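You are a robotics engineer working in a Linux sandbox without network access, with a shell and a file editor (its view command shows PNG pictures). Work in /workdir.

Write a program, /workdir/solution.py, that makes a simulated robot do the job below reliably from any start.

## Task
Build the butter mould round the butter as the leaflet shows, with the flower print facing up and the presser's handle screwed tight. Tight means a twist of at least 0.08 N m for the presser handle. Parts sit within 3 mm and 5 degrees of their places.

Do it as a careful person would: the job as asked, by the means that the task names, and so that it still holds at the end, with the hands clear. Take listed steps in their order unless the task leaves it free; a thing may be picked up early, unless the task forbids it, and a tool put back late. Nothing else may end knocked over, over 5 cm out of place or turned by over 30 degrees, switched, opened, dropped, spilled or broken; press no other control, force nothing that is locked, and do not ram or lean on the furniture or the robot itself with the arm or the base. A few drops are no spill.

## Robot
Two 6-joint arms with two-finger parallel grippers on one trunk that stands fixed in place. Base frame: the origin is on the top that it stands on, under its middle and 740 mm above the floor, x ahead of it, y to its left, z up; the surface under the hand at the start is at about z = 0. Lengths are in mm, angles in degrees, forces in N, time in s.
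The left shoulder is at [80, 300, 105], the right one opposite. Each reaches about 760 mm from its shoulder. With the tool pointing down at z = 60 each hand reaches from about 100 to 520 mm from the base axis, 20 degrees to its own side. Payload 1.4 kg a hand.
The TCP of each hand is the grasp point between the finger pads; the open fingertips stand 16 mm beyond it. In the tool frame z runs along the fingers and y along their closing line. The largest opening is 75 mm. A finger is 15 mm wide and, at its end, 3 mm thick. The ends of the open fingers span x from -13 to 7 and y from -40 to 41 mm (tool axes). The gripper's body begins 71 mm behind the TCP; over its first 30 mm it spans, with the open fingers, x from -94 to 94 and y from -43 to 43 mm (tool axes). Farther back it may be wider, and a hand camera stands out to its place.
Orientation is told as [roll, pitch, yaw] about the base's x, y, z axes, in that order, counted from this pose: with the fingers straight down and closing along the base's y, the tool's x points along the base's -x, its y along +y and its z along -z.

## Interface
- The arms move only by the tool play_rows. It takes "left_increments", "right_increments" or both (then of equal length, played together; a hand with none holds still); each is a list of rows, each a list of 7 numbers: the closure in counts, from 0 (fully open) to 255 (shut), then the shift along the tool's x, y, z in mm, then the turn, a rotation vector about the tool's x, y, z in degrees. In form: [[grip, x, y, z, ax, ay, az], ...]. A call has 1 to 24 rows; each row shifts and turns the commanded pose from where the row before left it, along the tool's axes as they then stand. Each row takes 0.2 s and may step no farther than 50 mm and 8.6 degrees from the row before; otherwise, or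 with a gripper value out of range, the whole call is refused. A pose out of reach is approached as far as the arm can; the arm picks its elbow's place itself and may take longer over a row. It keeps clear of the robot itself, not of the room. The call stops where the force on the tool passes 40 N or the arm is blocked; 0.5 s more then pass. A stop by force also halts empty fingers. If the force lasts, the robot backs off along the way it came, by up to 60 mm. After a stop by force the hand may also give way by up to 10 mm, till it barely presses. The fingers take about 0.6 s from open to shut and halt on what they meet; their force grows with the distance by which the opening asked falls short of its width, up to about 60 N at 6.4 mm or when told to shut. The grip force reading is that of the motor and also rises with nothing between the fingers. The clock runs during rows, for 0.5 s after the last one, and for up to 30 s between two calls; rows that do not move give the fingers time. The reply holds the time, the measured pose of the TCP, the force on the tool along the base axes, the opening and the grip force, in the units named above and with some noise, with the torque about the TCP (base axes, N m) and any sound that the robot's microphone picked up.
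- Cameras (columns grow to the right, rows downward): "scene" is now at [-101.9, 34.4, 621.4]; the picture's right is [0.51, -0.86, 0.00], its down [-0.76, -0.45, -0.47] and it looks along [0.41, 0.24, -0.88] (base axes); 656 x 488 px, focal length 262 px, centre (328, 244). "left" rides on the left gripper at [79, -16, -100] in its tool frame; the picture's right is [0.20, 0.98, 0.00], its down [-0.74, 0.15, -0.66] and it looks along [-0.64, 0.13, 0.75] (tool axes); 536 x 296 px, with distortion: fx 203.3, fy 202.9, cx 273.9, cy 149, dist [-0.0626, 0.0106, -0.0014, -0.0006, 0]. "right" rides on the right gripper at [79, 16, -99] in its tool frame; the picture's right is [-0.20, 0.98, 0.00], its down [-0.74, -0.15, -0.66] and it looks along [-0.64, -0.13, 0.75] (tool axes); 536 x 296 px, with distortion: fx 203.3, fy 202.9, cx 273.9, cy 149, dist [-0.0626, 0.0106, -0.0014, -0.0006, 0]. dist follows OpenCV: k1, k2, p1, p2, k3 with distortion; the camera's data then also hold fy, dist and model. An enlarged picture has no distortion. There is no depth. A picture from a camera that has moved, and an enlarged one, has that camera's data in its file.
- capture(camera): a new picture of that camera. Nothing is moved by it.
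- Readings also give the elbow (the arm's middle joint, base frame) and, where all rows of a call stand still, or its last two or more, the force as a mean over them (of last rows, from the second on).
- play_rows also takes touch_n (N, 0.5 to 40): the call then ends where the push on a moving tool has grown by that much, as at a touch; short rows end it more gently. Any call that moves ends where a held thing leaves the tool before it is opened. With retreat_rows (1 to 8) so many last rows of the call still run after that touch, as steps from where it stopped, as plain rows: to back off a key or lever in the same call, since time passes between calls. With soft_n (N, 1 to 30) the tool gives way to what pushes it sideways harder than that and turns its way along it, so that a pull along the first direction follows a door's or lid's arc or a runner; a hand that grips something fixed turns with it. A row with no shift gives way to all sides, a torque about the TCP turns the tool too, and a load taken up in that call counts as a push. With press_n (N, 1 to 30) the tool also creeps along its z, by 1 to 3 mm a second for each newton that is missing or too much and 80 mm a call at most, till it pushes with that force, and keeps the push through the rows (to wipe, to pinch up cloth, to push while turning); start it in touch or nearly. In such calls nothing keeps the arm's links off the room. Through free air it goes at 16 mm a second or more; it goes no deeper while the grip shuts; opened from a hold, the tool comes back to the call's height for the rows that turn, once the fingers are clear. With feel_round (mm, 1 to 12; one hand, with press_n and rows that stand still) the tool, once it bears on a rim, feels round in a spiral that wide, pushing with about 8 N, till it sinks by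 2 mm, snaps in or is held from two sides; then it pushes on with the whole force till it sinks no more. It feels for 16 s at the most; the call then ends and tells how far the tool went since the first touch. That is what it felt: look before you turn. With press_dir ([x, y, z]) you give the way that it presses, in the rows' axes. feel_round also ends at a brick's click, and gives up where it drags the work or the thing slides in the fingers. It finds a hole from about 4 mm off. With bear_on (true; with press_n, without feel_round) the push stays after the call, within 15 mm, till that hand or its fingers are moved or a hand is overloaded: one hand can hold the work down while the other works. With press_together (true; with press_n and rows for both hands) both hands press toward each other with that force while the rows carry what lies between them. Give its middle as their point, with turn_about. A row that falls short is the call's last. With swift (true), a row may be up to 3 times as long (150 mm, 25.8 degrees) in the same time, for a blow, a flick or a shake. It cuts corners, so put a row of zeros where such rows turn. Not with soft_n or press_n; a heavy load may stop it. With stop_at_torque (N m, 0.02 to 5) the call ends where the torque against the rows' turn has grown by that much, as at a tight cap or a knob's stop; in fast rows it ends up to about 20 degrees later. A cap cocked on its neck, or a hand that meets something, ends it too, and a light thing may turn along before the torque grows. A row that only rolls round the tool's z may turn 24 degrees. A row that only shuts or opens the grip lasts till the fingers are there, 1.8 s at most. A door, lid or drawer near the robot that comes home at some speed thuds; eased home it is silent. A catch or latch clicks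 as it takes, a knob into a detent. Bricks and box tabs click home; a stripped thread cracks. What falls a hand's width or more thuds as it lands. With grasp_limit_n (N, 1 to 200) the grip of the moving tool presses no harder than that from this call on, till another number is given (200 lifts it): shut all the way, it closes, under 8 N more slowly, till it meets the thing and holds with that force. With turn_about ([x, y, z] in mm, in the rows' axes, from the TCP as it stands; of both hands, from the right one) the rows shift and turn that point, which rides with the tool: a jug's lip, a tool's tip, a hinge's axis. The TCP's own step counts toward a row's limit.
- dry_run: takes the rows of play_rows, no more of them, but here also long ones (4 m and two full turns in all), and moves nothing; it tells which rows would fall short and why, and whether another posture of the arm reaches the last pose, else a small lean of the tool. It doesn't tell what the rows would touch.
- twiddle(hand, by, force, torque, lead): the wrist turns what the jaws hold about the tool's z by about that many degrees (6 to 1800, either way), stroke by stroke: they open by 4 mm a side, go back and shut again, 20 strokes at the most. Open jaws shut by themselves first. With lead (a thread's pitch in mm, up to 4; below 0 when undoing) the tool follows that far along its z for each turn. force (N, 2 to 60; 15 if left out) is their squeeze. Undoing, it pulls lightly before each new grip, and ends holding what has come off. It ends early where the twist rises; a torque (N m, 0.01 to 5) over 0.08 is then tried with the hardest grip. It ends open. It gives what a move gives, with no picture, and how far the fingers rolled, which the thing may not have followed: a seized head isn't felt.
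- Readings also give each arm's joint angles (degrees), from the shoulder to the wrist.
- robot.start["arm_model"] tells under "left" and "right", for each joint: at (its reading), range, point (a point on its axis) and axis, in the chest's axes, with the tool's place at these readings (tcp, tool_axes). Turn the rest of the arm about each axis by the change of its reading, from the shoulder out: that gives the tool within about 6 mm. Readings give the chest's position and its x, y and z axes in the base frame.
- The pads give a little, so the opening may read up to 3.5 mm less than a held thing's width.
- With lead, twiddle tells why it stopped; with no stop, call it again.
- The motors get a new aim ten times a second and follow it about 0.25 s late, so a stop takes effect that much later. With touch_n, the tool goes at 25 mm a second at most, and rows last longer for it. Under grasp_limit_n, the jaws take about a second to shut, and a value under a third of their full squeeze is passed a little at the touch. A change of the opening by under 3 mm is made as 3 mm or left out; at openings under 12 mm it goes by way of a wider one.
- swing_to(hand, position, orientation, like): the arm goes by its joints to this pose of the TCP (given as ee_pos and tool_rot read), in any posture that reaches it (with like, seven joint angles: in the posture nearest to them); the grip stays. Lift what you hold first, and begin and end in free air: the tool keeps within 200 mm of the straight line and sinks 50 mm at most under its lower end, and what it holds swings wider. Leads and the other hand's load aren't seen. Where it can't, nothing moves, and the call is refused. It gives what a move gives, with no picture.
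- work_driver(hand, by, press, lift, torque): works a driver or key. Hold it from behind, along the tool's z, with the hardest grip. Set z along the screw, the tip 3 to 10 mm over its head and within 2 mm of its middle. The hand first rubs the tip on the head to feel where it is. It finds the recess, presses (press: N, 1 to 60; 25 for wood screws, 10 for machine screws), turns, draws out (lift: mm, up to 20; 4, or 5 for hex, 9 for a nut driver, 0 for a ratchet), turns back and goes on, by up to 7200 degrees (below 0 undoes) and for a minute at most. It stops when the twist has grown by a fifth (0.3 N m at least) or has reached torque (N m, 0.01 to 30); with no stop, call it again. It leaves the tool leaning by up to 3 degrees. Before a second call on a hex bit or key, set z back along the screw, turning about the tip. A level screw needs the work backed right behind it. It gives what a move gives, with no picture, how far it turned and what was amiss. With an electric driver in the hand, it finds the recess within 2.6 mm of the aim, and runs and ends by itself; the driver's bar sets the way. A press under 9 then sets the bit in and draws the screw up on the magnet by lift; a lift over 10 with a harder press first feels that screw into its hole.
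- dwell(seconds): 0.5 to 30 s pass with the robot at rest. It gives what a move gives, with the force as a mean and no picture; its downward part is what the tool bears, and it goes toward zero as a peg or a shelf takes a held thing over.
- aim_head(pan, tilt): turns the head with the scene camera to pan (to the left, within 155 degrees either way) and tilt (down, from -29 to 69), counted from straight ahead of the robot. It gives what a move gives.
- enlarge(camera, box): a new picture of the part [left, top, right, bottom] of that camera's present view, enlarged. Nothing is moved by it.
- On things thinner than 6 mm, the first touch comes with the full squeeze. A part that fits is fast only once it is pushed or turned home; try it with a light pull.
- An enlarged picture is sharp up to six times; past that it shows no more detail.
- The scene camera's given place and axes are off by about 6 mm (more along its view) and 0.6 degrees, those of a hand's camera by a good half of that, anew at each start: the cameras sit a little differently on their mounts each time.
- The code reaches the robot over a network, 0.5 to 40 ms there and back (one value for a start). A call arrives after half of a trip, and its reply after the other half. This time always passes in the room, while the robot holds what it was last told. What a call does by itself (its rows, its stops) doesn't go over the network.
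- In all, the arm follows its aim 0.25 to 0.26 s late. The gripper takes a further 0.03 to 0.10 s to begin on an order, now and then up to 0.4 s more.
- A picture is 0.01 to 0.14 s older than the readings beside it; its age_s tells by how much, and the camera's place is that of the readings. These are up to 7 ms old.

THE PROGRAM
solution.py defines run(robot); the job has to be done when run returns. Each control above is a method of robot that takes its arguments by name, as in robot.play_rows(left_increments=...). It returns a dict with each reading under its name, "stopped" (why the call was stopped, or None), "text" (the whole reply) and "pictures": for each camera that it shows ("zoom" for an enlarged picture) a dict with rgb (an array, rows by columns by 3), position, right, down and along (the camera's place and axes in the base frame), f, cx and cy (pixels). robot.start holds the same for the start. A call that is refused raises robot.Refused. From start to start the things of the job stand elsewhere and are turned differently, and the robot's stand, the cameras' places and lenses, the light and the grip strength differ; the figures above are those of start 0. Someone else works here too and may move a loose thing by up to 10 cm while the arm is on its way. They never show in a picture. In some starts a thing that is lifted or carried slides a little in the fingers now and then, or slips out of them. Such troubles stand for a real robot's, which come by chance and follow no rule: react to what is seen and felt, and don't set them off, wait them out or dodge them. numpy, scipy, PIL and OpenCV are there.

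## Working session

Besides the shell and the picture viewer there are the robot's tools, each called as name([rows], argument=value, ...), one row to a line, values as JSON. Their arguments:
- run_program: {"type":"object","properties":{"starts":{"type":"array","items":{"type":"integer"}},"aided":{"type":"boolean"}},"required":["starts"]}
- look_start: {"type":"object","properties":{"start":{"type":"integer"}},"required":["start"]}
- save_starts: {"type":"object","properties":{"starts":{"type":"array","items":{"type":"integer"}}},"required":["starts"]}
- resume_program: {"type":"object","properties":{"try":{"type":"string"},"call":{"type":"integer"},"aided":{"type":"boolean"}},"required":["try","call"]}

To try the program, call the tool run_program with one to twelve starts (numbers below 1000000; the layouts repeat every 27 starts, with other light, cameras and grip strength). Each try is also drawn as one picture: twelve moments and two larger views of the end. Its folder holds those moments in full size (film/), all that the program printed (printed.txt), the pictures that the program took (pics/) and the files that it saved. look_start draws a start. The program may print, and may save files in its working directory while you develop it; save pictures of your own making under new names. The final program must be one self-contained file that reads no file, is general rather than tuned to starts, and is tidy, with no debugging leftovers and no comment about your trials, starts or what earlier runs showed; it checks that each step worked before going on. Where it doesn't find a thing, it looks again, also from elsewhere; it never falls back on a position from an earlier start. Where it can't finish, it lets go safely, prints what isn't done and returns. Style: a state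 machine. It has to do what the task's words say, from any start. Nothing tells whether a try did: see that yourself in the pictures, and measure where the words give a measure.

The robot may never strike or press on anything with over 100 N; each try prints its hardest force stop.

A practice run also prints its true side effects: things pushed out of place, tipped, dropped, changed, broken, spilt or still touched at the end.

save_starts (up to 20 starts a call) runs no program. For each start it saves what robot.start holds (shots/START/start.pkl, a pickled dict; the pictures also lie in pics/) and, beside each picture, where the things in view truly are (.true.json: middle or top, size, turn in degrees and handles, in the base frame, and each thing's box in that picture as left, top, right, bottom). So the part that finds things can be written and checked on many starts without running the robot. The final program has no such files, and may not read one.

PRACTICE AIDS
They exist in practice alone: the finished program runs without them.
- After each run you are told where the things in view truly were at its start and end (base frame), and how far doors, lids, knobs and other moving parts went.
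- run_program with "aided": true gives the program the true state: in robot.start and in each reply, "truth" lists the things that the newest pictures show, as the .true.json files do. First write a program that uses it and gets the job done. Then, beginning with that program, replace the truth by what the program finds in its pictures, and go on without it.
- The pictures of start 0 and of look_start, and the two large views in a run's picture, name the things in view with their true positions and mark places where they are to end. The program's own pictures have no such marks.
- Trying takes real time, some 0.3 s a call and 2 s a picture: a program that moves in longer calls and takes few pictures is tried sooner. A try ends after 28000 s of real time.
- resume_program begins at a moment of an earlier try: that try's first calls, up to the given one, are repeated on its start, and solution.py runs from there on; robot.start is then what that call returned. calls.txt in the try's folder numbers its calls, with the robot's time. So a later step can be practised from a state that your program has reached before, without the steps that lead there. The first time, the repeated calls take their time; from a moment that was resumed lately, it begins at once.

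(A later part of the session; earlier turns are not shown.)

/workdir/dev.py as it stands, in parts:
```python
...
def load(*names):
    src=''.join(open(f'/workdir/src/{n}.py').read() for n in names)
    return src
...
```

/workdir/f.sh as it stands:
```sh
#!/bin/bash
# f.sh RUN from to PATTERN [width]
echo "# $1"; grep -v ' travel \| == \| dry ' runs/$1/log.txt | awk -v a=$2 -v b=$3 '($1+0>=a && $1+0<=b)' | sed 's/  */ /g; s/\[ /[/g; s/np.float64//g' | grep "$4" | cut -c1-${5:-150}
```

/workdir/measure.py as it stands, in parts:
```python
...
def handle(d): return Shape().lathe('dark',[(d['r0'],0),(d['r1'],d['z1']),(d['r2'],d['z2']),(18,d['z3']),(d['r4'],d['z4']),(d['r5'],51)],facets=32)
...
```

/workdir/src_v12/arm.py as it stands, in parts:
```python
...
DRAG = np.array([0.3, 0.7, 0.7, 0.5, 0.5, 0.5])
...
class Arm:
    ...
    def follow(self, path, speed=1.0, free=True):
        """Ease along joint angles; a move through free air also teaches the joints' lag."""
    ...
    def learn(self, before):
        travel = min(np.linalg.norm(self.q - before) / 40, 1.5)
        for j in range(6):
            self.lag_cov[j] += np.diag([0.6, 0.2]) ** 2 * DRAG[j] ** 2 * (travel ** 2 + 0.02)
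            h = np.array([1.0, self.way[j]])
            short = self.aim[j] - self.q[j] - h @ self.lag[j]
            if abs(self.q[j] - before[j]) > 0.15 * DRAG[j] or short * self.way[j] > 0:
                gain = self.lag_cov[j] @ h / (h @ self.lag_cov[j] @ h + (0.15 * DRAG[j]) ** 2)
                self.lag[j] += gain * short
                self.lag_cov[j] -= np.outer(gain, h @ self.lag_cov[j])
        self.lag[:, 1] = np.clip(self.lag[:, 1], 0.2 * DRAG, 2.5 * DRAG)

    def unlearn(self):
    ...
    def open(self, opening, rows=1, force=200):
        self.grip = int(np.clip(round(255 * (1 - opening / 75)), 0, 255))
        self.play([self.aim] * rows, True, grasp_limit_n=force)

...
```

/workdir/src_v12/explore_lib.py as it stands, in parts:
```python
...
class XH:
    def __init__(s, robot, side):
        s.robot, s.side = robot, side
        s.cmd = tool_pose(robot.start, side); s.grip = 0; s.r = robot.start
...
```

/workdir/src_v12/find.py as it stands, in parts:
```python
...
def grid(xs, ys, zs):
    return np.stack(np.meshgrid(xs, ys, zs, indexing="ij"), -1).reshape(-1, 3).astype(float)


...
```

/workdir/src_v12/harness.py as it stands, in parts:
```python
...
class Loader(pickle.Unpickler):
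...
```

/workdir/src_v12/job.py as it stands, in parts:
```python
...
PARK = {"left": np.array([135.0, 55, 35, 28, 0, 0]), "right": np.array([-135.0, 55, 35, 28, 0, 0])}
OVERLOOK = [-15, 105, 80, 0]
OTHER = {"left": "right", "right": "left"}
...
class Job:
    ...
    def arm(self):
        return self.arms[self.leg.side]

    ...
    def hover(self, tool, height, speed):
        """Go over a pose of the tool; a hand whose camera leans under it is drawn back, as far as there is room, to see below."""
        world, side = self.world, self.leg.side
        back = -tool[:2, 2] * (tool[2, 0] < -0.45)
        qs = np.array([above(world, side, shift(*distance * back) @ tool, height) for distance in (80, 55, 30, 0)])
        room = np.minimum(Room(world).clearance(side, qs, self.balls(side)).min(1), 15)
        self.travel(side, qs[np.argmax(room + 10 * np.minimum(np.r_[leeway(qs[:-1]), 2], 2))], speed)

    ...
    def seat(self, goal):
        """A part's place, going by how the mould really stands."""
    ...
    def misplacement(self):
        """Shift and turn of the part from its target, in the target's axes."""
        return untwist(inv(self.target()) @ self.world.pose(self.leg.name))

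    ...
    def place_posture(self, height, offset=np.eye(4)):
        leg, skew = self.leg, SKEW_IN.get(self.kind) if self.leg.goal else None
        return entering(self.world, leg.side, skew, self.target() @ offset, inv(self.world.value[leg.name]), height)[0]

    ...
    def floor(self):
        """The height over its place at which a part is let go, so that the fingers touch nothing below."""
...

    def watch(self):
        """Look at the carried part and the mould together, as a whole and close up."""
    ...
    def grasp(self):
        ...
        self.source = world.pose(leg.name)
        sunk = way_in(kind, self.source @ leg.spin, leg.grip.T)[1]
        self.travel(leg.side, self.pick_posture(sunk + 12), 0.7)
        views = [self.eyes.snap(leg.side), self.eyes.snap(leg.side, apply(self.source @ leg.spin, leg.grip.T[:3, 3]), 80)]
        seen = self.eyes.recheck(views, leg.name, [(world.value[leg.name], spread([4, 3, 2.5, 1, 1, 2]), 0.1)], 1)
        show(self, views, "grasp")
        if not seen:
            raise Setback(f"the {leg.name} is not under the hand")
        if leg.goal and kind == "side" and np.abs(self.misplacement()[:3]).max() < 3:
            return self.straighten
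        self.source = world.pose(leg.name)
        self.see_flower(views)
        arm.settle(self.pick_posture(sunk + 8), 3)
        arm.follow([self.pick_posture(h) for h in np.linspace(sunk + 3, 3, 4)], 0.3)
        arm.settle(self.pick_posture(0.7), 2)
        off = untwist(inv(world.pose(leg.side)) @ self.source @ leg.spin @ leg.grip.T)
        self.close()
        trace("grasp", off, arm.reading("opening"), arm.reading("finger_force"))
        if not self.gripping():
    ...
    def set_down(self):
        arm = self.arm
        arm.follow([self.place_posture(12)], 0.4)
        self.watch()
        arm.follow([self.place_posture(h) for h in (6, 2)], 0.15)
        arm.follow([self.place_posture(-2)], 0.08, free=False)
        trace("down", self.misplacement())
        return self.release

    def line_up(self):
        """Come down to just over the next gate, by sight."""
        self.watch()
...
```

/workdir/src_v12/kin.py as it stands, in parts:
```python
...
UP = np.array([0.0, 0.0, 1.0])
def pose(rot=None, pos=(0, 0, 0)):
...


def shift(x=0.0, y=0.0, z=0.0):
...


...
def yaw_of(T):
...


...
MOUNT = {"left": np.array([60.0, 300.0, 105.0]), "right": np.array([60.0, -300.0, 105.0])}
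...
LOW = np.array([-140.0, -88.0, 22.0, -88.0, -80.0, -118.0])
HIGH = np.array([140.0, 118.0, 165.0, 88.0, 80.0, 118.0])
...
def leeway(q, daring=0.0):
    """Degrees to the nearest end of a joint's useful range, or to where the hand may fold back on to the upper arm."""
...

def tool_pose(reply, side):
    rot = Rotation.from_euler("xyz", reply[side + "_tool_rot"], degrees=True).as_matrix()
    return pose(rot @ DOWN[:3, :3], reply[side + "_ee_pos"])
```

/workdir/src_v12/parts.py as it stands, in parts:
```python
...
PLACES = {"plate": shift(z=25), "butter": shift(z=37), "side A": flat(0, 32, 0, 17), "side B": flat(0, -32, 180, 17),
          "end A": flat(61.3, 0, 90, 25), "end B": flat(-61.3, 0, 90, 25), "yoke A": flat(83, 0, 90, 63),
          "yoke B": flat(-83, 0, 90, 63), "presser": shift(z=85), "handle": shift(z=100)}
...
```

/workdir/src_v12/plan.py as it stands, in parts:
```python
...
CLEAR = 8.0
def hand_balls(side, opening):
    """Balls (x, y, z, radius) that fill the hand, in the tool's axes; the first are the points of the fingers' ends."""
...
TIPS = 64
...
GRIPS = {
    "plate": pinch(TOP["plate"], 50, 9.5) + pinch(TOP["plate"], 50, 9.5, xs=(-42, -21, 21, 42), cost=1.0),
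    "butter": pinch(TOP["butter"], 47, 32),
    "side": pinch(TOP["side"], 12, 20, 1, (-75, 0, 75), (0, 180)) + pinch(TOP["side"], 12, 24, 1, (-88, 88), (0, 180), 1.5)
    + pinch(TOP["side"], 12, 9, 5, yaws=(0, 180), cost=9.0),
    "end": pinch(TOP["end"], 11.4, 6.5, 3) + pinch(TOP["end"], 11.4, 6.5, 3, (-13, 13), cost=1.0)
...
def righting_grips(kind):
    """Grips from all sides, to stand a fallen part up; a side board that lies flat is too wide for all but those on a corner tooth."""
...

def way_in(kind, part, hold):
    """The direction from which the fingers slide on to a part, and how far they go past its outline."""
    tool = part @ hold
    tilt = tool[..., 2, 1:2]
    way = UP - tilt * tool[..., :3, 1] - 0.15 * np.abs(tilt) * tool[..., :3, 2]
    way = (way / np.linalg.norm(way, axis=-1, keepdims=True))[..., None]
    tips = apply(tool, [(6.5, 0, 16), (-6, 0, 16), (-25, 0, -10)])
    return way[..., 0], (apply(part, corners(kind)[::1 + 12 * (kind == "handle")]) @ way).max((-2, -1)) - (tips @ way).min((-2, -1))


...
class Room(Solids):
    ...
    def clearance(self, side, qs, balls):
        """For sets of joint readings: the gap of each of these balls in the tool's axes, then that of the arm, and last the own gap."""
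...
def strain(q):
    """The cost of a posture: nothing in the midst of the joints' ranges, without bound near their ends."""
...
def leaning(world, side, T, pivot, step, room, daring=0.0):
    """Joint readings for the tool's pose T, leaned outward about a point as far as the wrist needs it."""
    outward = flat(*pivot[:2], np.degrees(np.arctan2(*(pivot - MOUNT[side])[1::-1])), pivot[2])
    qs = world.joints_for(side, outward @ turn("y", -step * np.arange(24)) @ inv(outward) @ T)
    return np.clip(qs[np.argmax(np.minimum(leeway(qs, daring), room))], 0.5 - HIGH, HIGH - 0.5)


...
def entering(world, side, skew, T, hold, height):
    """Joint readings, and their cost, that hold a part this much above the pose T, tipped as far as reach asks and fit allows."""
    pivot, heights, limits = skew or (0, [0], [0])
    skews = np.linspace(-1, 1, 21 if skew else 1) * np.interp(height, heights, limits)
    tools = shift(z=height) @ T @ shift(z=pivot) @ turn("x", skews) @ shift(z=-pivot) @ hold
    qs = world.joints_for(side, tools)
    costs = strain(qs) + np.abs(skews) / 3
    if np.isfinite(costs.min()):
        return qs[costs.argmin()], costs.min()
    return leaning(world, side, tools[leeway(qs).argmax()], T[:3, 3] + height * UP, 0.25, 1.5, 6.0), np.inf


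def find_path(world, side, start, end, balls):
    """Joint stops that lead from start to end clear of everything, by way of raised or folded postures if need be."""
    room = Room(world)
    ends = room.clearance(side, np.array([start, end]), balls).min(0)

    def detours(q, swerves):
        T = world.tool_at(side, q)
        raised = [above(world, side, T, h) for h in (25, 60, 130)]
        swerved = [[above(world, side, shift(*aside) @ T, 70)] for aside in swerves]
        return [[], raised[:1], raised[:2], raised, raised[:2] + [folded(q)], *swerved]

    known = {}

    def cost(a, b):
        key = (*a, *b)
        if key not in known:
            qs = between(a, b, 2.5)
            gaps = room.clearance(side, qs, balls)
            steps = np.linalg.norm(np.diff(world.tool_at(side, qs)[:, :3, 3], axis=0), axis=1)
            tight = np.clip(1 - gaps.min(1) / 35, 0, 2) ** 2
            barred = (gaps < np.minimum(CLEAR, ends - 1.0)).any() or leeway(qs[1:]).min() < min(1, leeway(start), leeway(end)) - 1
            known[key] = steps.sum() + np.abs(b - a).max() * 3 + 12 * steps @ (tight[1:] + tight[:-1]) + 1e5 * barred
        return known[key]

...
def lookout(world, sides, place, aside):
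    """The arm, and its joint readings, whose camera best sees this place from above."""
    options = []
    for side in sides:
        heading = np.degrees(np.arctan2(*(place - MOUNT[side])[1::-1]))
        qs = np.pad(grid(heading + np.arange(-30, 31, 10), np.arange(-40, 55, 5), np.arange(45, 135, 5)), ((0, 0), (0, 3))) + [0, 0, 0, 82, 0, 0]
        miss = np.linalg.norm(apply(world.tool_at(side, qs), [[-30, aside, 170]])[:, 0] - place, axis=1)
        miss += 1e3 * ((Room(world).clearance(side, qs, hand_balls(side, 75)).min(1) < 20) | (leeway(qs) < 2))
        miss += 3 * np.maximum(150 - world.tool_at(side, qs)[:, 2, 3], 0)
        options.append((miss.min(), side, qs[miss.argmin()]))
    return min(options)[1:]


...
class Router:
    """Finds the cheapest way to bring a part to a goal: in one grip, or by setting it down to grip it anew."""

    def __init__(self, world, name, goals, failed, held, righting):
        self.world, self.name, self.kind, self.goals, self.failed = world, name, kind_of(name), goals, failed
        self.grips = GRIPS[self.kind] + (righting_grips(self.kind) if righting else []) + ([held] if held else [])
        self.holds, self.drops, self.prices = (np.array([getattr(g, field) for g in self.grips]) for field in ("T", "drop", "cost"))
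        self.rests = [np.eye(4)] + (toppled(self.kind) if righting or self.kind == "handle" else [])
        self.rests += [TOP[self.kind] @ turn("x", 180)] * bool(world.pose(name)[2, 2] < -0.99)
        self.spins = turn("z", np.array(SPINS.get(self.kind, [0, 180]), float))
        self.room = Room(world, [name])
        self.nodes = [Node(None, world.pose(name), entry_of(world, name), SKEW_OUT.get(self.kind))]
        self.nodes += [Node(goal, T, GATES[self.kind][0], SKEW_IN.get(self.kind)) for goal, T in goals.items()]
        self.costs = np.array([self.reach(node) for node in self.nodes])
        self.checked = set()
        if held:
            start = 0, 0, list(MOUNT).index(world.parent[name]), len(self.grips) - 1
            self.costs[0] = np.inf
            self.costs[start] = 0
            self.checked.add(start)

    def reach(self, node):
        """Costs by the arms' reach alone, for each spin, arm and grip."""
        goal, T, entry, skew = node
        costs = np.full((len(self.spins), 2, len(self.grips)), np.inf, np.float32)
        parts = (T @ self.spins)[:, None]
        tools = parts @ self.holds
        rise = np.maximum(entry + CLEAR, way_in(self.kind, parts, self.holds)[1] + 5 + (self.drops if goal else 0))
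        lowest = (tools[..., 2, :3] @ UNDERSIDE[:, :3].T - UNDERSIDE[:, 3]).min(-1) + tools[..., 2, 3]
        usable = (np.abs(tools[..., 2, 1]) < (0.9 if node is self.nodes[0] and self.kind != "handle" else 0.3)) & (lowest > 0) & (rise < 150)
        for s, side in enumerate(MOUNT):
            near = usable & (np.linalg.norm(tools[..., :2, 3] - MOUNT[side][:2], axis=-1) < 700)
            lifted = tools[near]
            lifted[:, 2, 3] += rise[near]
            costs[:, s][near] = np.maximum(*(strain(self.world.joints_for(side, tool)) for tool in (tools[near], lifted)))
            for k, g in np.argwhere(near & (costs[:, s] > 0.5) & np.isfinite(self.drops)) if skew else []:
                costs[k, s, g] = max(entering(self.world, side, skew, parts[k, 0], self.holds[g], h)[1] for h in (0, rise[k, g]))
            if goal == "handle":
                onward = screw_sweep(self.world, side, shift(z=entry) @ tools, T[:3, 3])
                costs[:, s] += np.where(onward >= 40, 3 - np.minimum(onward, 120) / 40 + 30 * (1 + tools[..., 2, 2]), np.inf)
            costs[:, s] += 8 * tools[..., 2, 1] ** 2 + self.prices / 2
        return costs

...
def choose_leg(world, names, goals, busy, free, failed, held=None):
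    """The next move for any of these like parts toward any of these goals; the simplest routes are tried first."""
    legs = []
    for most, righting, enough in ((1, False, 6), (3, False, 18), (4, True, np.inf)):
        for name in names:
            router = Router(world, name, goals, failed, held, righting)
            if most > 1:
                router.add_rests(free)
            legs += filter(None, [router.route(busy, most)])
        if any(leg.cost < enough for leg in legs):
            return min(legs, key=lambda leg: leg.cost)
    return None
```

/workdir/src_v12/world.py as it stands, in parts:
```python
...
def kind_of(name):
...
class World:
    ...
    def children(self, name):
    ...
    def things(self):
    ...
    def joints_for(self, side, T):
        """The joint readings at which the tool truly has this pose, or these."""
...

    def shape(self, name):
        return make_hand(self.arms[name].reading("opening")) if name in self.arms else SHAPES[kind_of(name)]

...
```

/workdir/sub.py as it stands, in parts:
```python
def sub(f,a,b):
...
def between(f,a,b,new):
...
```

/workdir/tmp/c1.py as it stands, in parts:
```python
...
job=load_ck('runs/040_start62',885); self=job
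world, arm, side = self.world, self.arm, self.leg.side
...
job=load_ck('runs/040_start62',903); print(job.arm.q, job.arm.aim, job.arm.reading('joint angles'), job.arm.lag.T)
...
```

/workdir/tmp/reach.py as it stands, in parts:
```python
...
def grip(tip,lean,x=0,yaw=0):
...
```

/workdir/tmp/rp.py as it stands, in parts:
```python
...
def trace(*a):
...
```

```bash
cd /workdir && cat > tmp/c34.py <<'EOF'
exec(open('/workdir/tmp/rp.py').read().split("if __name__")[0])
import time
d,n,name=sys.argv[1].split(':'); job,_,_=Loader(open(f'runs/{d}/ck/{int(n):04d}.pkl','rb')).load(); w=job.world
print({k:(*w.pose(k)[:3,3].round().astype(int).tolist(),int(yaw_of(w.pose(k)))) for k in w.things() if w.parent[k] is None})
print(' joints',w.value['left joints'],w.value['right joints']); print(w.pose(name))
goals={g:job.seat(g) for g in PLACES if g not in job.filled and kind_of(g)==kind_of(name)}
r=Router(w,name,goals,job.failed,None,False)
print(np.isfinite(r.costs).sum((1,3)))
for n_,k,s,g in np.argwhere(np.isfinite(r.costs[:1])):
    (goal, T, entry, skew), grip, side = r.nodes[0], r.grips[g], list(MOUNT)[s]
    part=T@r.spins[k]; way, sunk = way_in(r.kind, part, grip.T)
    qs = [entering(w, side, None, shift(*h * (way - UP)) @ part, grip.T, h)[0] for h in np.linspace(0, max(entry + CLEAR, sunk + 5), 3)]
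    gaps = r.room.clearance(side, np.array(qs), hand_balls(side, grip.width + grip.slack))
    tool=part@grip.T
    print(k,s,g,r.costs[0,k,s,g].round(1),'z',tool[:3,2],'x',tool[:3,0],'tips',gaps[:,:TIPS].min().round(1),'rest',gaps[:,TIPS:-1].min().round(1),gaps[:,TIPS:-1].min(0).argmin(),qs[0].round())
EOF
python3 tmp/c34.py 052_start252:564:handle 2>&1 | head -70; ls runs/052_start252
```

```text
{'leaflet': (633, -257, 0, 82), 'crock': (545, 242, 0, 0), 'bowl': (583, -681, 0, 0), 'base': (421, -219, 3, 91), 'rack': (164, 28, 0, -52), 'saucer': (339, -475, 0, 95), 'handle': (380, -667, 14, -64)}
 joints [ 0.  0. -0. -0.  0.  0.] [ 0.27  0.66  0.13  3.5  -0.55  5.17]
[[   0.06    0.9     0.44  379.92]
 [  -0.13    0.44   -0.89 -667.14]
 [  -0.99   -0.      0.14   13.59]
 [   0.      0.      0.      1.  ]]
[[  0  23]
 [ 45 134]]
0 1 45 3.3 z [ 0.1  -0.2  -0.97] x [-0.43  0.87 -0.23] tips -4.8 rest -23.0 9 [-51.  58.  41.  65.  -3.   7.]
0 1 46 0.4 z [ 0.14 -0.28 -0.95] x [-0.42  0.85 -0.31] tips -4.2 rest -23.1 11 [-51.  50.  56.  53.  -4.   7.]
0 1 47 0.4 z [ 0.17 -0.35 -0.92] x [-0.41  0.82 -0.39] tips -3.5 rest -21.2 11 [-50.  44.  68.  43.  -5.   7.]
0 1 48 0.5 z [ 0.21 -0.42 -0.88] x [-0.39  0.79 -0.47] tips -2.8 rest -19.2 11 [-50.  39.  77.  33.  -6.   7.]
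0 1 49 0.5 z [ 0.24 -0.49 -0.84] x [-0.37  0.75 -0.55] tips -2.0 rest -16.9 11 [-49.  35.  86.  24.  -8.   7.]
0 1 50 0.5 z [ 0.27 -0.55 -0.79] x [-0.35  0.7  -0.62] tips -1.1 rest -14.5 11 [-49.  31.  93.  15.  -9.   7.]
0 1 51 0.6 z [ 0.3  -0.61 -0.73] x [-0.32  0.65 -0.68] tips -0.1 rest -11.9 11 [-49.  29. 100.   5. -10.   6.]
0 1 52 0.6 z [ 0.33 -0.67 -0.67] x [-0.3   0.6  -0.74] tips 0.9 rest -11.8 9 [-48.  26. 107.  -4. -12.   5.]
1 1 45 1.0 z [ 0.33 -0.09 -0.94] x [-0.41  0.88 -0.22] tips 0.1 rest -13.4 9 [-56.  53.  50.  57.  13.   4.]
1 1 46 0.9 z [ 0.36 -0.16 -0.92] x [-0.38  0.87 -0.31] tips -0.2 rest -10.4 9 [-56.  46.  63.  46.  12.   5.]
1 1 47 0.9 z [ 0.39 -0.24 -0.89] x [-0.35  0.86 -0.38] tips -0.4 rest -7.0 9 [-56.  41.  74.  36.  11.   6.]
1 1 48 1.0 z [ 0.42 -0.31 -0.85] x [-0.31  0.83 -0.46] tips -0.5 rest -3.8 9 [-56.  37.  83.  27.  10.   7.]
1 1 49 1.0 z [ 0.45 -0.38 -0.81] x [-0.27  0.8  -0.53] tips -0.5 rest -0.9 9 [-55.  33.  91.  18.   9.   9.]
1 1 50 1.0 z [ 0.47 -0.45 -0.76] x [-0.23  0.76 -0.6 ] tips -0.5 rest 1.6 11 [-55.  30.  98.   9.   7.   9.]
1 1 51 1.1 z [ 0.49 -0.52 -0.7 ] x [-0.19  0.72 -0.66] tips -0.4 rest 4.0 11 [-54.  27. 104.  -0.   6.  10.]
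1 1 52 1.1 z [ 0.5  -0.58 -0.64] x [-0.15  0.67 -0.72] tips -0.1 rest 3.8 28 [-54.  25. 111. -10.   4.  11.]
23 1 46 1.2 z [-0.09 -0.39 -0.92] x [-0.46  0.83 -0.31] tips -2.8 rest -27.9 24 [-46.  56.  44.  62. -20.  11.]
23 1 47 1.0 z [-0.05 -0.46 -0.89] x [-0.47  0.8  -0.38] tips -2.5 rest -28.2 24 [-45.  49.  59.  51. -21.   9.]
23 1 48 1.0 z [-0.01 -0.53 -0.85] x [-0.47  0.75 -0.46] tips -2.5 rest -25.8 9 [-45.  44.  70.  40. -22.   8.]
23 1 49 1.0 z [ 0.03 -0.59 -0.81] x [-0.47  0.7  -0.53] tips -3.7 rest -24.2 9 [-44.  39.  79.  30. -24.   6.]
23 1 50 1.1 z [ 0.07 -0.65 -0.76] x [-0.47  0.65 -0.6 ] tips -4.6 rest -24.1 9 [-44.  35.  87.  20. -25.   4.]
23 1 51 1.1 z [ 0.11 -0.7  -0.7 ] x [-0.46  0.59 -0.66] tips -5.2 rest -24.5 9 [-43.  32.  95.  10. -26.   2.]
23 1 52 1.1 z [ 0.15 -0.75 -0.64] x [-0.45  0.53 -0.72] tips -5.5 rest -24.5 9 [-43.  30. 102.   0. -27.   0.]
calls.txt
ck
film
film.png
log.txt
ov
pics
printed.txt
solution.py
```

```bash
cd /workdir && cat > tmp/c35.py <<'EOF'
exec(open('/workdir/tmp/rp.py').read().split("if __name__")[0])
rows={}
L=[]
for d in [d for g in '052 050 045 042 041'.split() for d in sorted(glob.glob(f'runs/{g}*'))]:
    cks=sorted(glob.glob(d+'/ck/*'))
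    if not cks: continue
    st=int(d.split('start')[1])
    for f in cks[len(cks)//3::max(len(cks)//4,1)]:
        job,_,_=Loader(open(f,'rb')).load(); w=job.world
        for s,a in job.arms.items(): L.append(a.lag[:,0])
    rows.setdefault(st%27,[]).append((st,w.value['left joints'][3:].round(1).tolist(),w.value['right joints'][3:].round(1).tolist()))
for k in sorted(rows): print(k,rows[k])
L=np.array(L); print(np.percentile(L,[0,1,10,50,90,99,100],axis=0))
EOF
python3 tmp/c35.py 2>&1 | cut -c1-250; cat sub.py; grep -n "leeway\|strain" src/*.py | cut -c1-60
```

```text
0 [(243, [8.5, -1.1, -1.6], [-0.3, 0.5, 2.3]), (189, [8.0, -1.1, -1.4], [-0.5, 0.6, 1.8]), (162, [8.6, -1.3, -1.4], [-0.1, 0.3, 2.2])]
1 [(244, [-0.5, 0.2, -0.0], [1.9, 0.8, -1.5]), (136, [-0.4, 0.1, 0.0], [2.1, 0.9, -1.6])]
2 [(245, [2.1, -1.7, 1.4], [-1.4, -1.4, -4.9]), (218, [2.1, -1.7, 1.7], [-1.4, -1.4, -4.6]), (191, [2.0, -1.7, 1.4], [-1.5, -1.3, -4.6]), (164, [2.1, -1.7, 1.8], [-1.6, -1.4, -4.3]), (137, [2.0, -1.7, 1.6], [-1.4, -1.4, -4.9])]
3 [(246, [1.0, 2.3, -0.2], [1.1, -1.0, -0.1]), (219, [1.1, 2.3, -0.4], [0.9, -1.1, -0.5]), (192, [1.1, 2.3, -0.4], [0.9, -1.0, -0.2])]
4 [(247, [-3.4, -1.1, -1.0], [3.6, 1.3, 3.7]), (193, [-3.3, -1.2, -0.9], [3.7, 1.3, 3.4])]
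5 [(248, [3.3, 1.4, -4.9], [-0.1, -1.1, 1.0]), (140, [3.2, 1.4, -5.1], [-0.0, -1.0, 1.0])]
6 [(249, [4.5, -1.1, -0.6], [-0.3, -3.0, 0.8]), (141, [4.7, -1.0, -0.8], [0.3, -2.4, 0.1])]
7 [(250, [-1.0, -1.4, 0.5], [-3.3, -0.7, -0.4]), (142, [-0.8, -1.4, 0.5], [-3.2, -0.6, -0.4])]
8 [(224, [3.1, -0.5, 0.8], [-1.1, 0.3, 0.5]), (251, [3.0, -0.5, 1.0], [-1.4, 0.6, 1.3]), (224, [3.0, -0.4, 0.8], [0.0, -0.0, -0.0]), (197, [3.1, -0.4, 1.0], [-1.1, 0.5, 0.5])]
9 [(252, [-0.0, 0.0, 0.0], [3.5, -0.6, 5.2]), (171, [-1.8, -2.2, 1.3], [3.6, -0.4, 5.0]), (144, [-1.4, -1.5, 0.9], [3.5, -0.4, 5.1])]
10 [(145, [1.7, -0.3, -3.4], [3.3, 1.7, -1.3])]
11 [(227, [-2.0, 0.3, 4.4], [-0.9, -1.2, -0.7]), (173, [-2.0, 0.2, 4.4], [-0.7, -1.1, -0.6]), (200, [-2.0, 0.1, 4.7], [-0.7, -1.2, -0.7]), (173, [-1.6, 0.1, 4.4], [-1.2, -2.1, -2.7]), (146, [-1.1, 0.2, 4.6], [-0.8, -1.2, -0.9])]
12 [(174, [-2.8, 2.0, -0.9], [2.2, -1.9, -7.9]), (147, [-2.9, 1.9, -0.6], [0.0, -0.0, 0.0])]
13 [(175, [3.4, 2.3, -2.7], [-0.7, 0.3, 0.3]), (148, [3.5, 2.3, -2.9], [-0.7, 0.1, 0.5])]
14 [(149, [1.2, -1.3, 3.0], [4.2, -1.1, 0.5])]
15 [(231, [3.3, 1.0, 0.7], [-1.5, 1.2, 0.7]), (231, [-0.0, 0.0, -0.0], [0.0, -0.0, 0.0]), (204, [3.3, 1.0, 0.4], [-1.6, 1.2, 0.7])]
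16 [(151, [1.7, -2.6, -2.5], [-0.4, 1.4, -0.9])]
17 [(233, [1.9, -1.2, 3.0], [0.6, -0.4, -0.1]), (179, [1.9, -1.3, 2.8], [0.7, -0.1, -0.0])]
18 [(234, [1.1, 0.3, -1.2], [0.0, -0.3, 1.2]), (180, [1.7, -0.1, -0.8], [0.1, -0.4, 1.2])]
19 [(235, [-0.9, -0.9, 0.6], [3.7, -1.7, 2.0]), (181, [-0.9, -0.7, 0.6], [3.6, -1.6, 2.0])]
20 [(209, [-0.6, 0.1, -0.7], [-1.1, -0.0, -0.2])]
21 [(237, [-2.0, 1.0, 2.5], [0.7, 1.5, -0.1]), (183, [-1.9, 1.0, 2.5], [0.8, 1.6, -0.1])]
22 [(238, [2.5, 3.4, 3.7], [1.1, -0.5, -0.2]), (211, [2.7, 3.2, 3.4], [1.0, -0.4, -0.1]), (184, [2.5, 3.2, 3.8], [0.6, -0.5, 0.2])]
23 [(212, [-2.0, 3.2, -0.1], [2.1, -3.6, 0.9])]
24 [(240, [1.8, -0.9, 3.5], [-0.5, -4.5, -1.7]), (186, [1.5, -0.9, 3.5], [-0.5, -4.6, -1.9])]
25 [(241, [3.2, -0.6, -1.1], [1.5, -2.4, -3.4]), (214, [3.2, -0.6, -1.1], [1.5, -2.5, -3.3])]
[[-0.95 -1.74 -3.11 -1.82 -1.35 -1.02]
 [-0.61 -1.4  -2.73 -1.66 -0.82 -0.64]
 [-0.32 -0.65 -1.4  -0.59 -0.41 -0.34]
 [-0.    0.03 -0.2   0.06  0.   -0.02]
 [ 0.32  0.81  1.03  0.84  0.33  0.31]
 [ 1.21  1.64  2.45  1.73  0.79  0.9 ]
 [ 1.8   2.34  3.87  6.58  2.31  1.14]]
def sub(f,a,b):
    f='/workdir/src/'+f+'.py' if '/' not in f else f
    s=open(f).read(); assert s.count(a)==1,(f,a,s.count(a)); open(f,'w').write(s.replace(a,b))
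def between(f,a,b,new):
    f='/workdir/src/'+f+'.py'; s=open(f).read(); assert s.count(a)==1,(f,a,s.count(a)); i=s.index(a); j=s.index(b,i+1) if b else len(s)
    open(f,'w').write(s[:i]+new+s[j:])
src/job.py:78:        self.travel(side, qs[np.argmax(room + 
src/kin.py:108:def leeway(q, daring=0.0):
src/plan.py:163:def strain(q):
src/plan.py:165:    room = leeway(q, 6)
src/plan.py:173:    return np.clip(qs[np.argmax(np.minimum(l
src/plan.py:187:    costs = strain(qs) + np.abs(skews) / 3
src/plan.py:190:    return leaning(world, side, tools[leeway
src/plan.py:213:            barred = (gaps < np.minimum(CLEA
src/plan.py:232:        miss += 1e3 * ((Room(world).clearanc
src/plan.py:244:    fine = leeway(world.joints_for(side, abo
src/plan.py:287:            costs[:, s][near] = np.maximum(*
```

```bash
cd /workdir && cat > /tmp/e1.py <<'EOF'
from sub import *
between('kin','def leeway(q','def tool_pose','')
sub('world','''    def shape(self, name):''','''    def leeway(self, side, q, daring=0.0):
        """Degrees to the nearest end of a joint's range, as read or in truth, or to where the hand may fold back on to the upper arm."""
        true = q + self.value[side + " joints"]
        fold = 166 + daring - 11 * np.cos(np.radians(q[..., 5])) - 0.35 * q[..., 3] - q[..., 2]
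        return np.minimum(np.minimum(np.minimum(q, true) - LOW, HIGH - np.maximum(q, true)).min(-1), fold)

    def shape(self, name):''')
sub('plan','def strain(q):','def strain(world, side, q):')
sub('plan','room = leeway(q, 6)','room = world.leeway(side, q, 6)')
sub('plan','np.minimum(leeway(qs, daring), room)','np.minimum(world.leeway(side, qs, daring), room)')
sub('plan','costs = strain(qs)','costs = strain(world, side, qs)')
sub('plan','tools[leeway(qs).argmax()]','tools[world.leeway(side, qs).argmax()]')
sub('plan','''    ends = room.clearance(side, np.array([start, end]), balls).min(0)
''','''    ends = np.array([start, end])
    least_gaps = np.minimum(room.clearance(side, ends, balls).min(0) - 1, CLEAR)
    least_leeway = min(world.leeway(side, ends).min() - 1, 0)
''')
sub('plan','barred = (gaps < np.minimum(CLEAR, ends - 1.0)).any() or leeway(qs[1:]).min() < min(1, leeway(start), leeway(end)) - 1','barred = (gaps < least_gaps).any() or world.leeway(side, qs[1:]).min() < least_leeway')
sub('plan','(leeway(qs) < 2)','(world.leeway(side, qs) < 2)')
sub('plan','''        qs = np.pad(grid(heading + np.arange(-30, 31, 10), np.arange(-40, 55, 5), np.arange(45, 135, 5)), ((0, 0), (0, 3))) + [0, 0, 0, 82, 0, 0]
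''','''        qs = np.array(list(itertools.product(heading + np.arange(-30, 31, 10), range(-40, 55, 5), range(45, 135, 5), (76, 82), [0], [0])))
''')
sub('plan','fine = leeway(world.joints_for(','fine = world.leeway(side, world.joints_for(')
sub('plan','strain(self.world.joints_for(side, tool))','strain(self.world, side, self.world.joints_for(side, tool))')
sub('job','np.r_[leeway(qs[:-1]), 2]','np.r_[world.leeway(side, qs[:-1]), 2]')
sub('job','OVERLOOK = [-15, 105, 80, 0]','OVERLOOK = [-15, 105, 78, 0]')
sub('arm','''        self.lag[:, 1] = np.clip(self.lag[:, 1], 0.2 * DRAG, 2.5 * DRAG)
''','''        self.lag = np.clip(self.lag, np.outer(DRAG, [-4, 0.2]), np.outer(DRAG, [4, 2.5]))
''')
EOF
PYTHONPATH=. python3 /tmp/e1.py; grep -n "def grid" -A4 src/*.py; cat tmp/c33.py; ./f.sh 052_start243 400 520 "==\|SETBACK\|LEG\|pushed\|watch\|CHECK\|MISHAP\|relaxed" 170 | head -70
```

```text
src/find.py:5:def grid(xs, ys, zs):
src/find.py-6-    return np.stack(np.meshgrid(xs, ys, zs, indexing="ij"), -1).reshape(-1, 3).astype(float)
src/find.py-7-
src/find.py-8-
src/find.py-9-def colour_maps(view):
import glob,re,numpy as np
R=[]
for d in sorted(glob.glob('runs/0[4-5]*/log.txt')):
    if d[5:8] in('040','041','047','048','049'): continue
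    L=open(d).read().splitlines()
    for i,l in enumerate(L):
        if '== release' in l:
            name=l.split()[4]; 
            prev=[x for x in L[max(i-60,0):i] if ' watch [' in x]
            nxt=L[i:i+12]; op=[x for x in nxt if 'opened' in x]; rl=[x for x in nxt if 'relaxed' in x]
            if not op: continue
            v=lambda s:np.array(re.search(r'\[(.*?)\]',s)[1].split(),float)
            if np.linalg.norm(v(op[0]))>4: print('BIG',d[5:-8],op[0],name)
            if name=='end' and prev and 'TRUTH' in ''.join(nxt):
                t=max([int(m) for x in nxt for m in re.findall(r'side\(\S+,5\d y\S+ t(\d+)',x)]+[0])
                R.append((t,*v(prev[-1]),*v(rl[0]),*v(op[0])))
R=np.array(R); np.set_printoptions(precision=1,suppress=True,linewidth=150)
print(len(R)); print(R[R[:,0]>2]); print(R[R[:,0]<=2].mean(0),R[R[:,0]<=2].std(0))
# 052_start243
 405 488 relaxed [-0.71 0.05 -0.73]
 416 498 CHECK side 2 True [0.41 -0.17 -0.06 0.17 0.01 -0.07]
 416 498 LEG end 2 left end B lean -20.00 [3.42 0. 78.59] 1.04 [491.47 363.37 27.89] 11.40
 434 525 ERR watch end [-0.56 -0.68 -0.94] tilt 4.51 5
 434 525 watch [-0.32 -12.37 87.16 -4.49 -0.5 -0.35] in hand [-1.51 0.02 0.48 -0.63 -0.14 -0.26]
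 440 534 ERR watch end [-0.69 -0.9 -0.82] tilt 2.05 2
 440 534 watch [0.2 -7.9 72.2 -2.05 0.02 -0.14] in hand [-1.56 -0.01 0.48 -0.65 -0.09 -0.26]
 446 545 ERR watch end [0.06 -1.11 -0.09] tilt 1.43 2
 446 545 watch [1.05 -9.71 67.92 -1.43 -0.1 -0.18] in hand [-1.27 -0.08 -0.16 -0.64 -0.11 -0.36]
 452 554 ERR watch end [-0.2 -1.05 -0.22] tilt 1.53 2
 452 554 watch [0.59 -7.01 69.79 -1.53 -0.1 0.06] in hand [-1.23 -0.1 -0.31 -0.62 -0.13 -0.38]
 458 562 ERR watch end [-0.19 -0.89 0. ] tilt 1.84 2
 458 562 watch [0.75 -9.14 71.02 -1.84 -0.1 0.02] in hand [-1.2 -0.12 -0.33 -0.61 -0.13 -0.37]
 464 571 ERR watch end [-0.95 -0.89 -0.29] tilt 1.88 2
 464 571 watch [0.78 -9.9 71.73 -1.88 -0.15 -0.22] in hand [-1.22 -0.12 -0.33 -0.59 -0.11 -0.37]
 465 578 pushed 0 [0.32 -2.24 67.99 -0.72 -0.14 0.04] [4.1, -0.7, 2.7]
 468 578 ERR watch end [-0.41 -0.71 -0.14] tilt 0.79 1
 468 578 watch [0.71 -2.61 67.86 -0.76 -0.23 -0. ] in hand [-1.23 -0.13 -0.32 -0.58 -0.09 -0.35]
 470 589 pushed 1.00 [-0.89 1.16 65.14 -0.05 0.12 0.02] [4.3, 0.0, 0.7]
 474 591 ERR watch end [-0.5 -0.37 -0.05] tilt 0.58 0
 474 591 watch [-0.24 1.04 8.95 0.56 0.14 0.17] in hand [-1.09 -0.13 -0.41 -0.59 -0.09 -0.35]
 475 598 relaxed [-0.79 0.58 2.37]
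 482 603 MISHAP side 1 [0.15 0.22 0.22 0.61 0.17] [0.52 -0.77 1.03 -11.27 -0.16 0.16]
 486 614 CHECK end 2 True [-7.01 0.08 0.01 0.16 0.02 -0.07]
 486 614 LEG side 1 left side B lean 10.00 [-89.74 0. 68.89] 2.03 [436.46 404.76 19.88] 12
 487 619 SETBACK the left arm fell short
 500 630 LEG side 1 left side B lean 20.00 [84.58 0. 69.26] 2.21 [436.37 404.79 19.89] 12
 508 643 MISHAP side 1 [0.22 0.52 0.51] [8.51 2.82 2.08 -0.43 0.35 1.08]
```

```bash
cd /workdir && cat > tmp/c36.py <<'EOF'
exec(open('/workdir/tmp/rp.py').read().split("if __name__")[0])
import re
R=[]
for d in sorted(glob.glob('runs/0[4-5]*/log.txt')):
    if d[5:8] in('040','041','047','048','049'): continue
    L=open(d).read().splitlines()
    for i,l in enumerate(L):
        if '== release' in l and l.split()[4]=='end':
            nxt=L[i:i+12]; f=f'{d[:-8]}/ck/{int(l.split()[0]):04d}.pkl'
            prev=[x for x in L[max(i-60,0):i] if ' watch [' in x]
            leg=[x for x in L[:i] if ' LEG ' in x][-1]
            if 'TRUTH' in ''.join(nxt) and prev and ' None ' not in leg:
                t=max([int(m) for x in nxt for m in re.findall(r'side\(\S+,5\d y\S+ t(\d+)',x)]+[0])
                vs=[np.array(x.split(),float) for x in re.findall(r'\[(.*?)\]',prev[-1])]
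                g=np.array(re.findall(r'\[(.*?)\]',leg)[0].split(),float); lean=float(leg.split('lean')[1].split()[0])
                rl=np.array(re.findall(r'\[(.*?)\]',[x for x in nxt if 'relaxed' in x][0])[0].split(),float)
                R.append((t,vs[0][2],vs[1][0],vs[1][2],lean,g[0],g[2],rl[2],int(d.split('start')[1].split('/')[0])))
R=np.array(R); R=R[np.argsort(-R[:,1])]; np.set_printoptions(precision=1,suppress=True,linewidth=150); print(R[:30]); print(np.percentile(R[:,1],[0,10,50]))
EOF
python3 tmp/c36.py
```

```text
Traceback (most recent call last):
  File "/workdir/tmp/c36.py", line 11, in <module>
    leg=[x for x in L[:i] if ' LEG ' in x][-1]
        ~~~~~~~~~~~~~~~~~~~~~~~~~~~~~~~~~~^^^^
IndexError: list index out of range
```

```bash
cd /workdir && sed -i "s/'047','048','049')/'047','048','049','053','054','055')/" tmp/c36.py && python3 tmp/c36.py
```

```text
[[  8.   18.4  -0.1   0.2 -20.1  -2.   79.5   3.1 189. ]
 [  0.   12.9  -7.2  -4.7  55.   -8.2  76.    0.3 183. ]
 [  0.   10.5  -5.5  -3.   45.   -7.1  77.4   0.  231. ]
 [ 11.    9.8   0.1   0.6  25.   -4.2  78.8   0.4 244. ]
 [ 11.    9.2  -2.4  -3.   25.   -4.2  78.8   0.2 209. ]
 [ 11.    8.9  -1.1  -0.4 -20.    3.4  78.6   2.4 243. ]
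 [ 11.    8.5  -2.5  -1.4  25.   -4.2  78.8   0.  247. ]
 [  0.    8.3  -1.8  -1.   30.   -5.   78.6   0.4 175. ]
 [ 11.    7.8  -3.4  -2.   45.   -7.1  77.4   0.8 193. ]
 [  0.    7.5  -0.4  -1.2  30.   -5.   78.6  -0.3 224. ]
 [  0.    7.5  -2.9  -0.5  45.   -7.1  77.4   0.5 238. ]
 [  0.    7.4  -0.8   0.1 -20.    3.4  78.6  -0.2 162. ]
 [  0.    7.2  -0.3  -1.8  25.   -4.2  78.8  -0.6 193. ]
 [  0.    7.1  -0.7  -1.8  20.   -3.4  78.8  -0.3 171. ]
 [  0.    6.8  -0.3  -0.1  30.   -5.   78.6  -0.1 164. ]
 [ 10.    6.8   0.2  -1.9  20.   -3.4  78.8  -0.9 191. ]
 [  8.    6.6  -1.2  -0.3  45.   -7.1  77.4  -0.8 250. ]
 [ 11.    6.4  -0.8  -1.5  20.   -3.4  78.8   0.2 180. ]
 [  0.    6.3  -1.9  -2.7  20.   -3.4  78.8   0.1 181. ]
 [  0.    6.2   1.5  -0.5  40.   -6.4  77.9  -1.8 173. ]
 [  0.    6.   -0.9  -0.   45.   -7.1  77.4  -2.2 173. ]
 [  2.    6.   -1.6  -0.2  20.   -3.4  78.8  -0.1 235. ]
 [  0.    5.9  -1.9  -1.   15.   -2.6  78.6   0.2 249. ]
 [  8.    5.8  -1.4   0.6  15.   -2.6  78.6  -0.1 243. ]
 [  9.    5.7  -0.6   1.2  35.   -5.7  78.3  -0.3 246. ]
 [  0.    5.5   0.7  -0.4  40.   -6.4  77.9  -1.2 200. ]
 [  0.    5.5  -0.4   0.7  20.   -3.4  78.8   0.1 179. ]
 [  0.    5.5   0.2  -0.5  35.   -5.7  78.3   0.5 183. ]
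 [  0.    5.5   0.7  -1.4  20.   -3.4  78.8   0.1 171. ]
 [  0.    5.3  -1.2   1.   55.   -8.2  76.   -0.1 211. ]]
[-0.1  2.1  3.9]
```

```bash
cd /workdir && cat > /tmp/e2.py <<'EOF'
from sub import *
sub('plan','''def way_in(kind, part, hold):''','''def cramped_grips(kind):
    """Grips with the fingers barely open, for a part that stands close to something; they leave room to tilt round the handle."""
    return [grip._replace(T=grip.T @ shift(z=-4 * (kind == "handle")), slack=7, cost=grip.cost + 4) for grip in GRIPS[kind]]


def way_in(kind, part, hold):''')
sub('plan','''        self.grips = GRIPS[self.kind] + (righting_grips(self.kind) if righting else []) + ([held] if held else [])
''','''        unusual = righting_grips(self.kind) + cramped_grips(self.kind) if any_way else []
        self.grips = GRIPS[self.kind] + unusual + ([held] if held else [])
''')
sub('plan','def __init__(self, world, name, goals, failed, held, righting):','def __init__(self, world, name, goals, failed, held, any_way):')
sub('plan','if righting or self.kind == "handle"','if any_way or self.kind == "handle"')
sub('plan','for most, righting, enough in','for most, any_way, enough in')
sub('plan','Router(world, name, goals, failed, held, righting)','Router(world, name, goals, failed, held, any_way)')
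sub('plan','''        usable = (np.abs(tools[..., 2, 1]) < (0.9 if node is self.nodes[0] and self.kind != "handle" else 0.3)) & (lowest > 0) & (rise < 150)
''','''        usable = (np.abs(tools[..., 2, 1]) < (0.9 if node is self.nodes[0] else 0.3)) & (lowest > 0) & (rise < 150)
''')
sub('job','''        self.watch()
        return self.release

    def release(self):''','''        self.watch()
        excess = min(self.misplacement()[2] - self.floor(), 3)
        if excess > 1 and self.kind == "end":
            arm.follow([self.place_posture(self.floor() - excess)], 0.06, free=False)
            trace("further", excess, self.floor(), self.misplacement())
        return self.release

    def release(self):''')
sub('job','''        if leg.goal and kind == "side" and np.abs(self.misplacement()[:3]).max() < 3:
            return self.straighten
''','''        hemmed_in = "end" in map(kind_of, world.children("base")) and self.setbacks < 3
        if leg.goal and kind == "side" and np.abs(self.misplacement()[:3]).max() < (12 if hemmed_in else 3):
            return self.straighten
''')
EOF
PYTHONPATH=. python3 /tmp/e2.py; cat > tmp/c37.py <<'EOF'
exec(open('/workdir/tmp/rp.py').read().split("if __name__")[0])
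import time
for a in sys.argv[1:]:
    if ':' in a: d,n,name=a.split(':'); job,_,_=Loader(open(f'runs/{d}/ck/{int(n):04d}.pkl','rb')).load()
    else: job,name,_=Loader(open(f'/tmp/rp/case{a}.pkl','rb')).load()
    w=job.world; t=time.time(); kind=kind_of(name)
    leg=choose_leg(w,[name],{g:job.seat(g) for g in PLACES if kind_of(g)==kind and g not in job.filled},None,job.eyes.bare,[])
    print(a,name,w.pose(name)[:2,3].round(),leg and (leg.side,leg.goal,round(float(leg.cost),1),leg.grip.slack,(w.pose(name)@leg.spin@leg.grip.T)[2,:3].round(2)),round(time.time()-t),flush=True)
EOF
python3 tmp/c37.py 052_start252:564:handle "052_start243:416:end 2" $(seq 2 22)
```

```text
052_start252:564:handle handle [ 380. -667.] ('right', None, 14.3, 7, array([-0.66,  0.25, -0.7 ])) 2
052_start243:416:end 2 end 2 [119. 477.] ('left', 'end B', 3.7, 18, array([ 0.26, -0.01, -0.97])) 0
2 plate [491. -14.] None 3
3 handle [289. -98.] ('right', None, 10.6, 7, array([-0.64, -0.26, -0.72])) 4
4 handle [ 277. -138.] ('right', None, 10.1, 7, array([-0.6, -0. , -0.8])) 4
5 plate [ 517. -629.] None 1
6 plate [ 510. -610.] None 1
7 plate [ 507. -643.] None 1
8 handle [438.  -4.] ('left', None, 14.5, 7, array([ 0.58,  0.26, -0.77])) 3
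9 plate [195. -64.] None 3
10 plate [197. -52.] None 3
11 handle [ 404. -719.] ('right', None, 14.5, 7, array([-0.53,  0.26, -0.81])) 2
12 butter [ 522. -156.] None 0
13 butter [ 523. -209.] None 0
14 handle [ 470. -372.] ('right', None, 15.5, 7, array([-0.68, -0.  , -0.73])) 3
15 butter [236. 268.] None 0
16 handle [424. 192.] ('left', None, 13.9, 7, array([-0.3 ,  0.26, -0.92])) 3
17 butter [ 510. -319.] ('right', 'butter', 5.1, 7, array([-0.17,  0.  , -0.98])) 1
18 handle [ 438. -592.] ('right', None, 13.5, 7, array([ 0.2 ,  0.25, -0.95])) 3
19 handle [ 443. -604.] ('right', None, 14.6, 7, array([ 0.11,  0.25, -0.96])) 3
20 handle [ 445. -648.] ('right', None, 15.8, 7, array([-0.05,  0.25, -0.97])) 3
21 handle [ 261. -497.] ('right', None, 12.2, 7, array([ 0.12,  0.  , -0.99])) 2
22 handle [ 338. -297.] ('right', None, 13.9, 7, array([ 0.54, -0.25, -0.8 ])) 3
```

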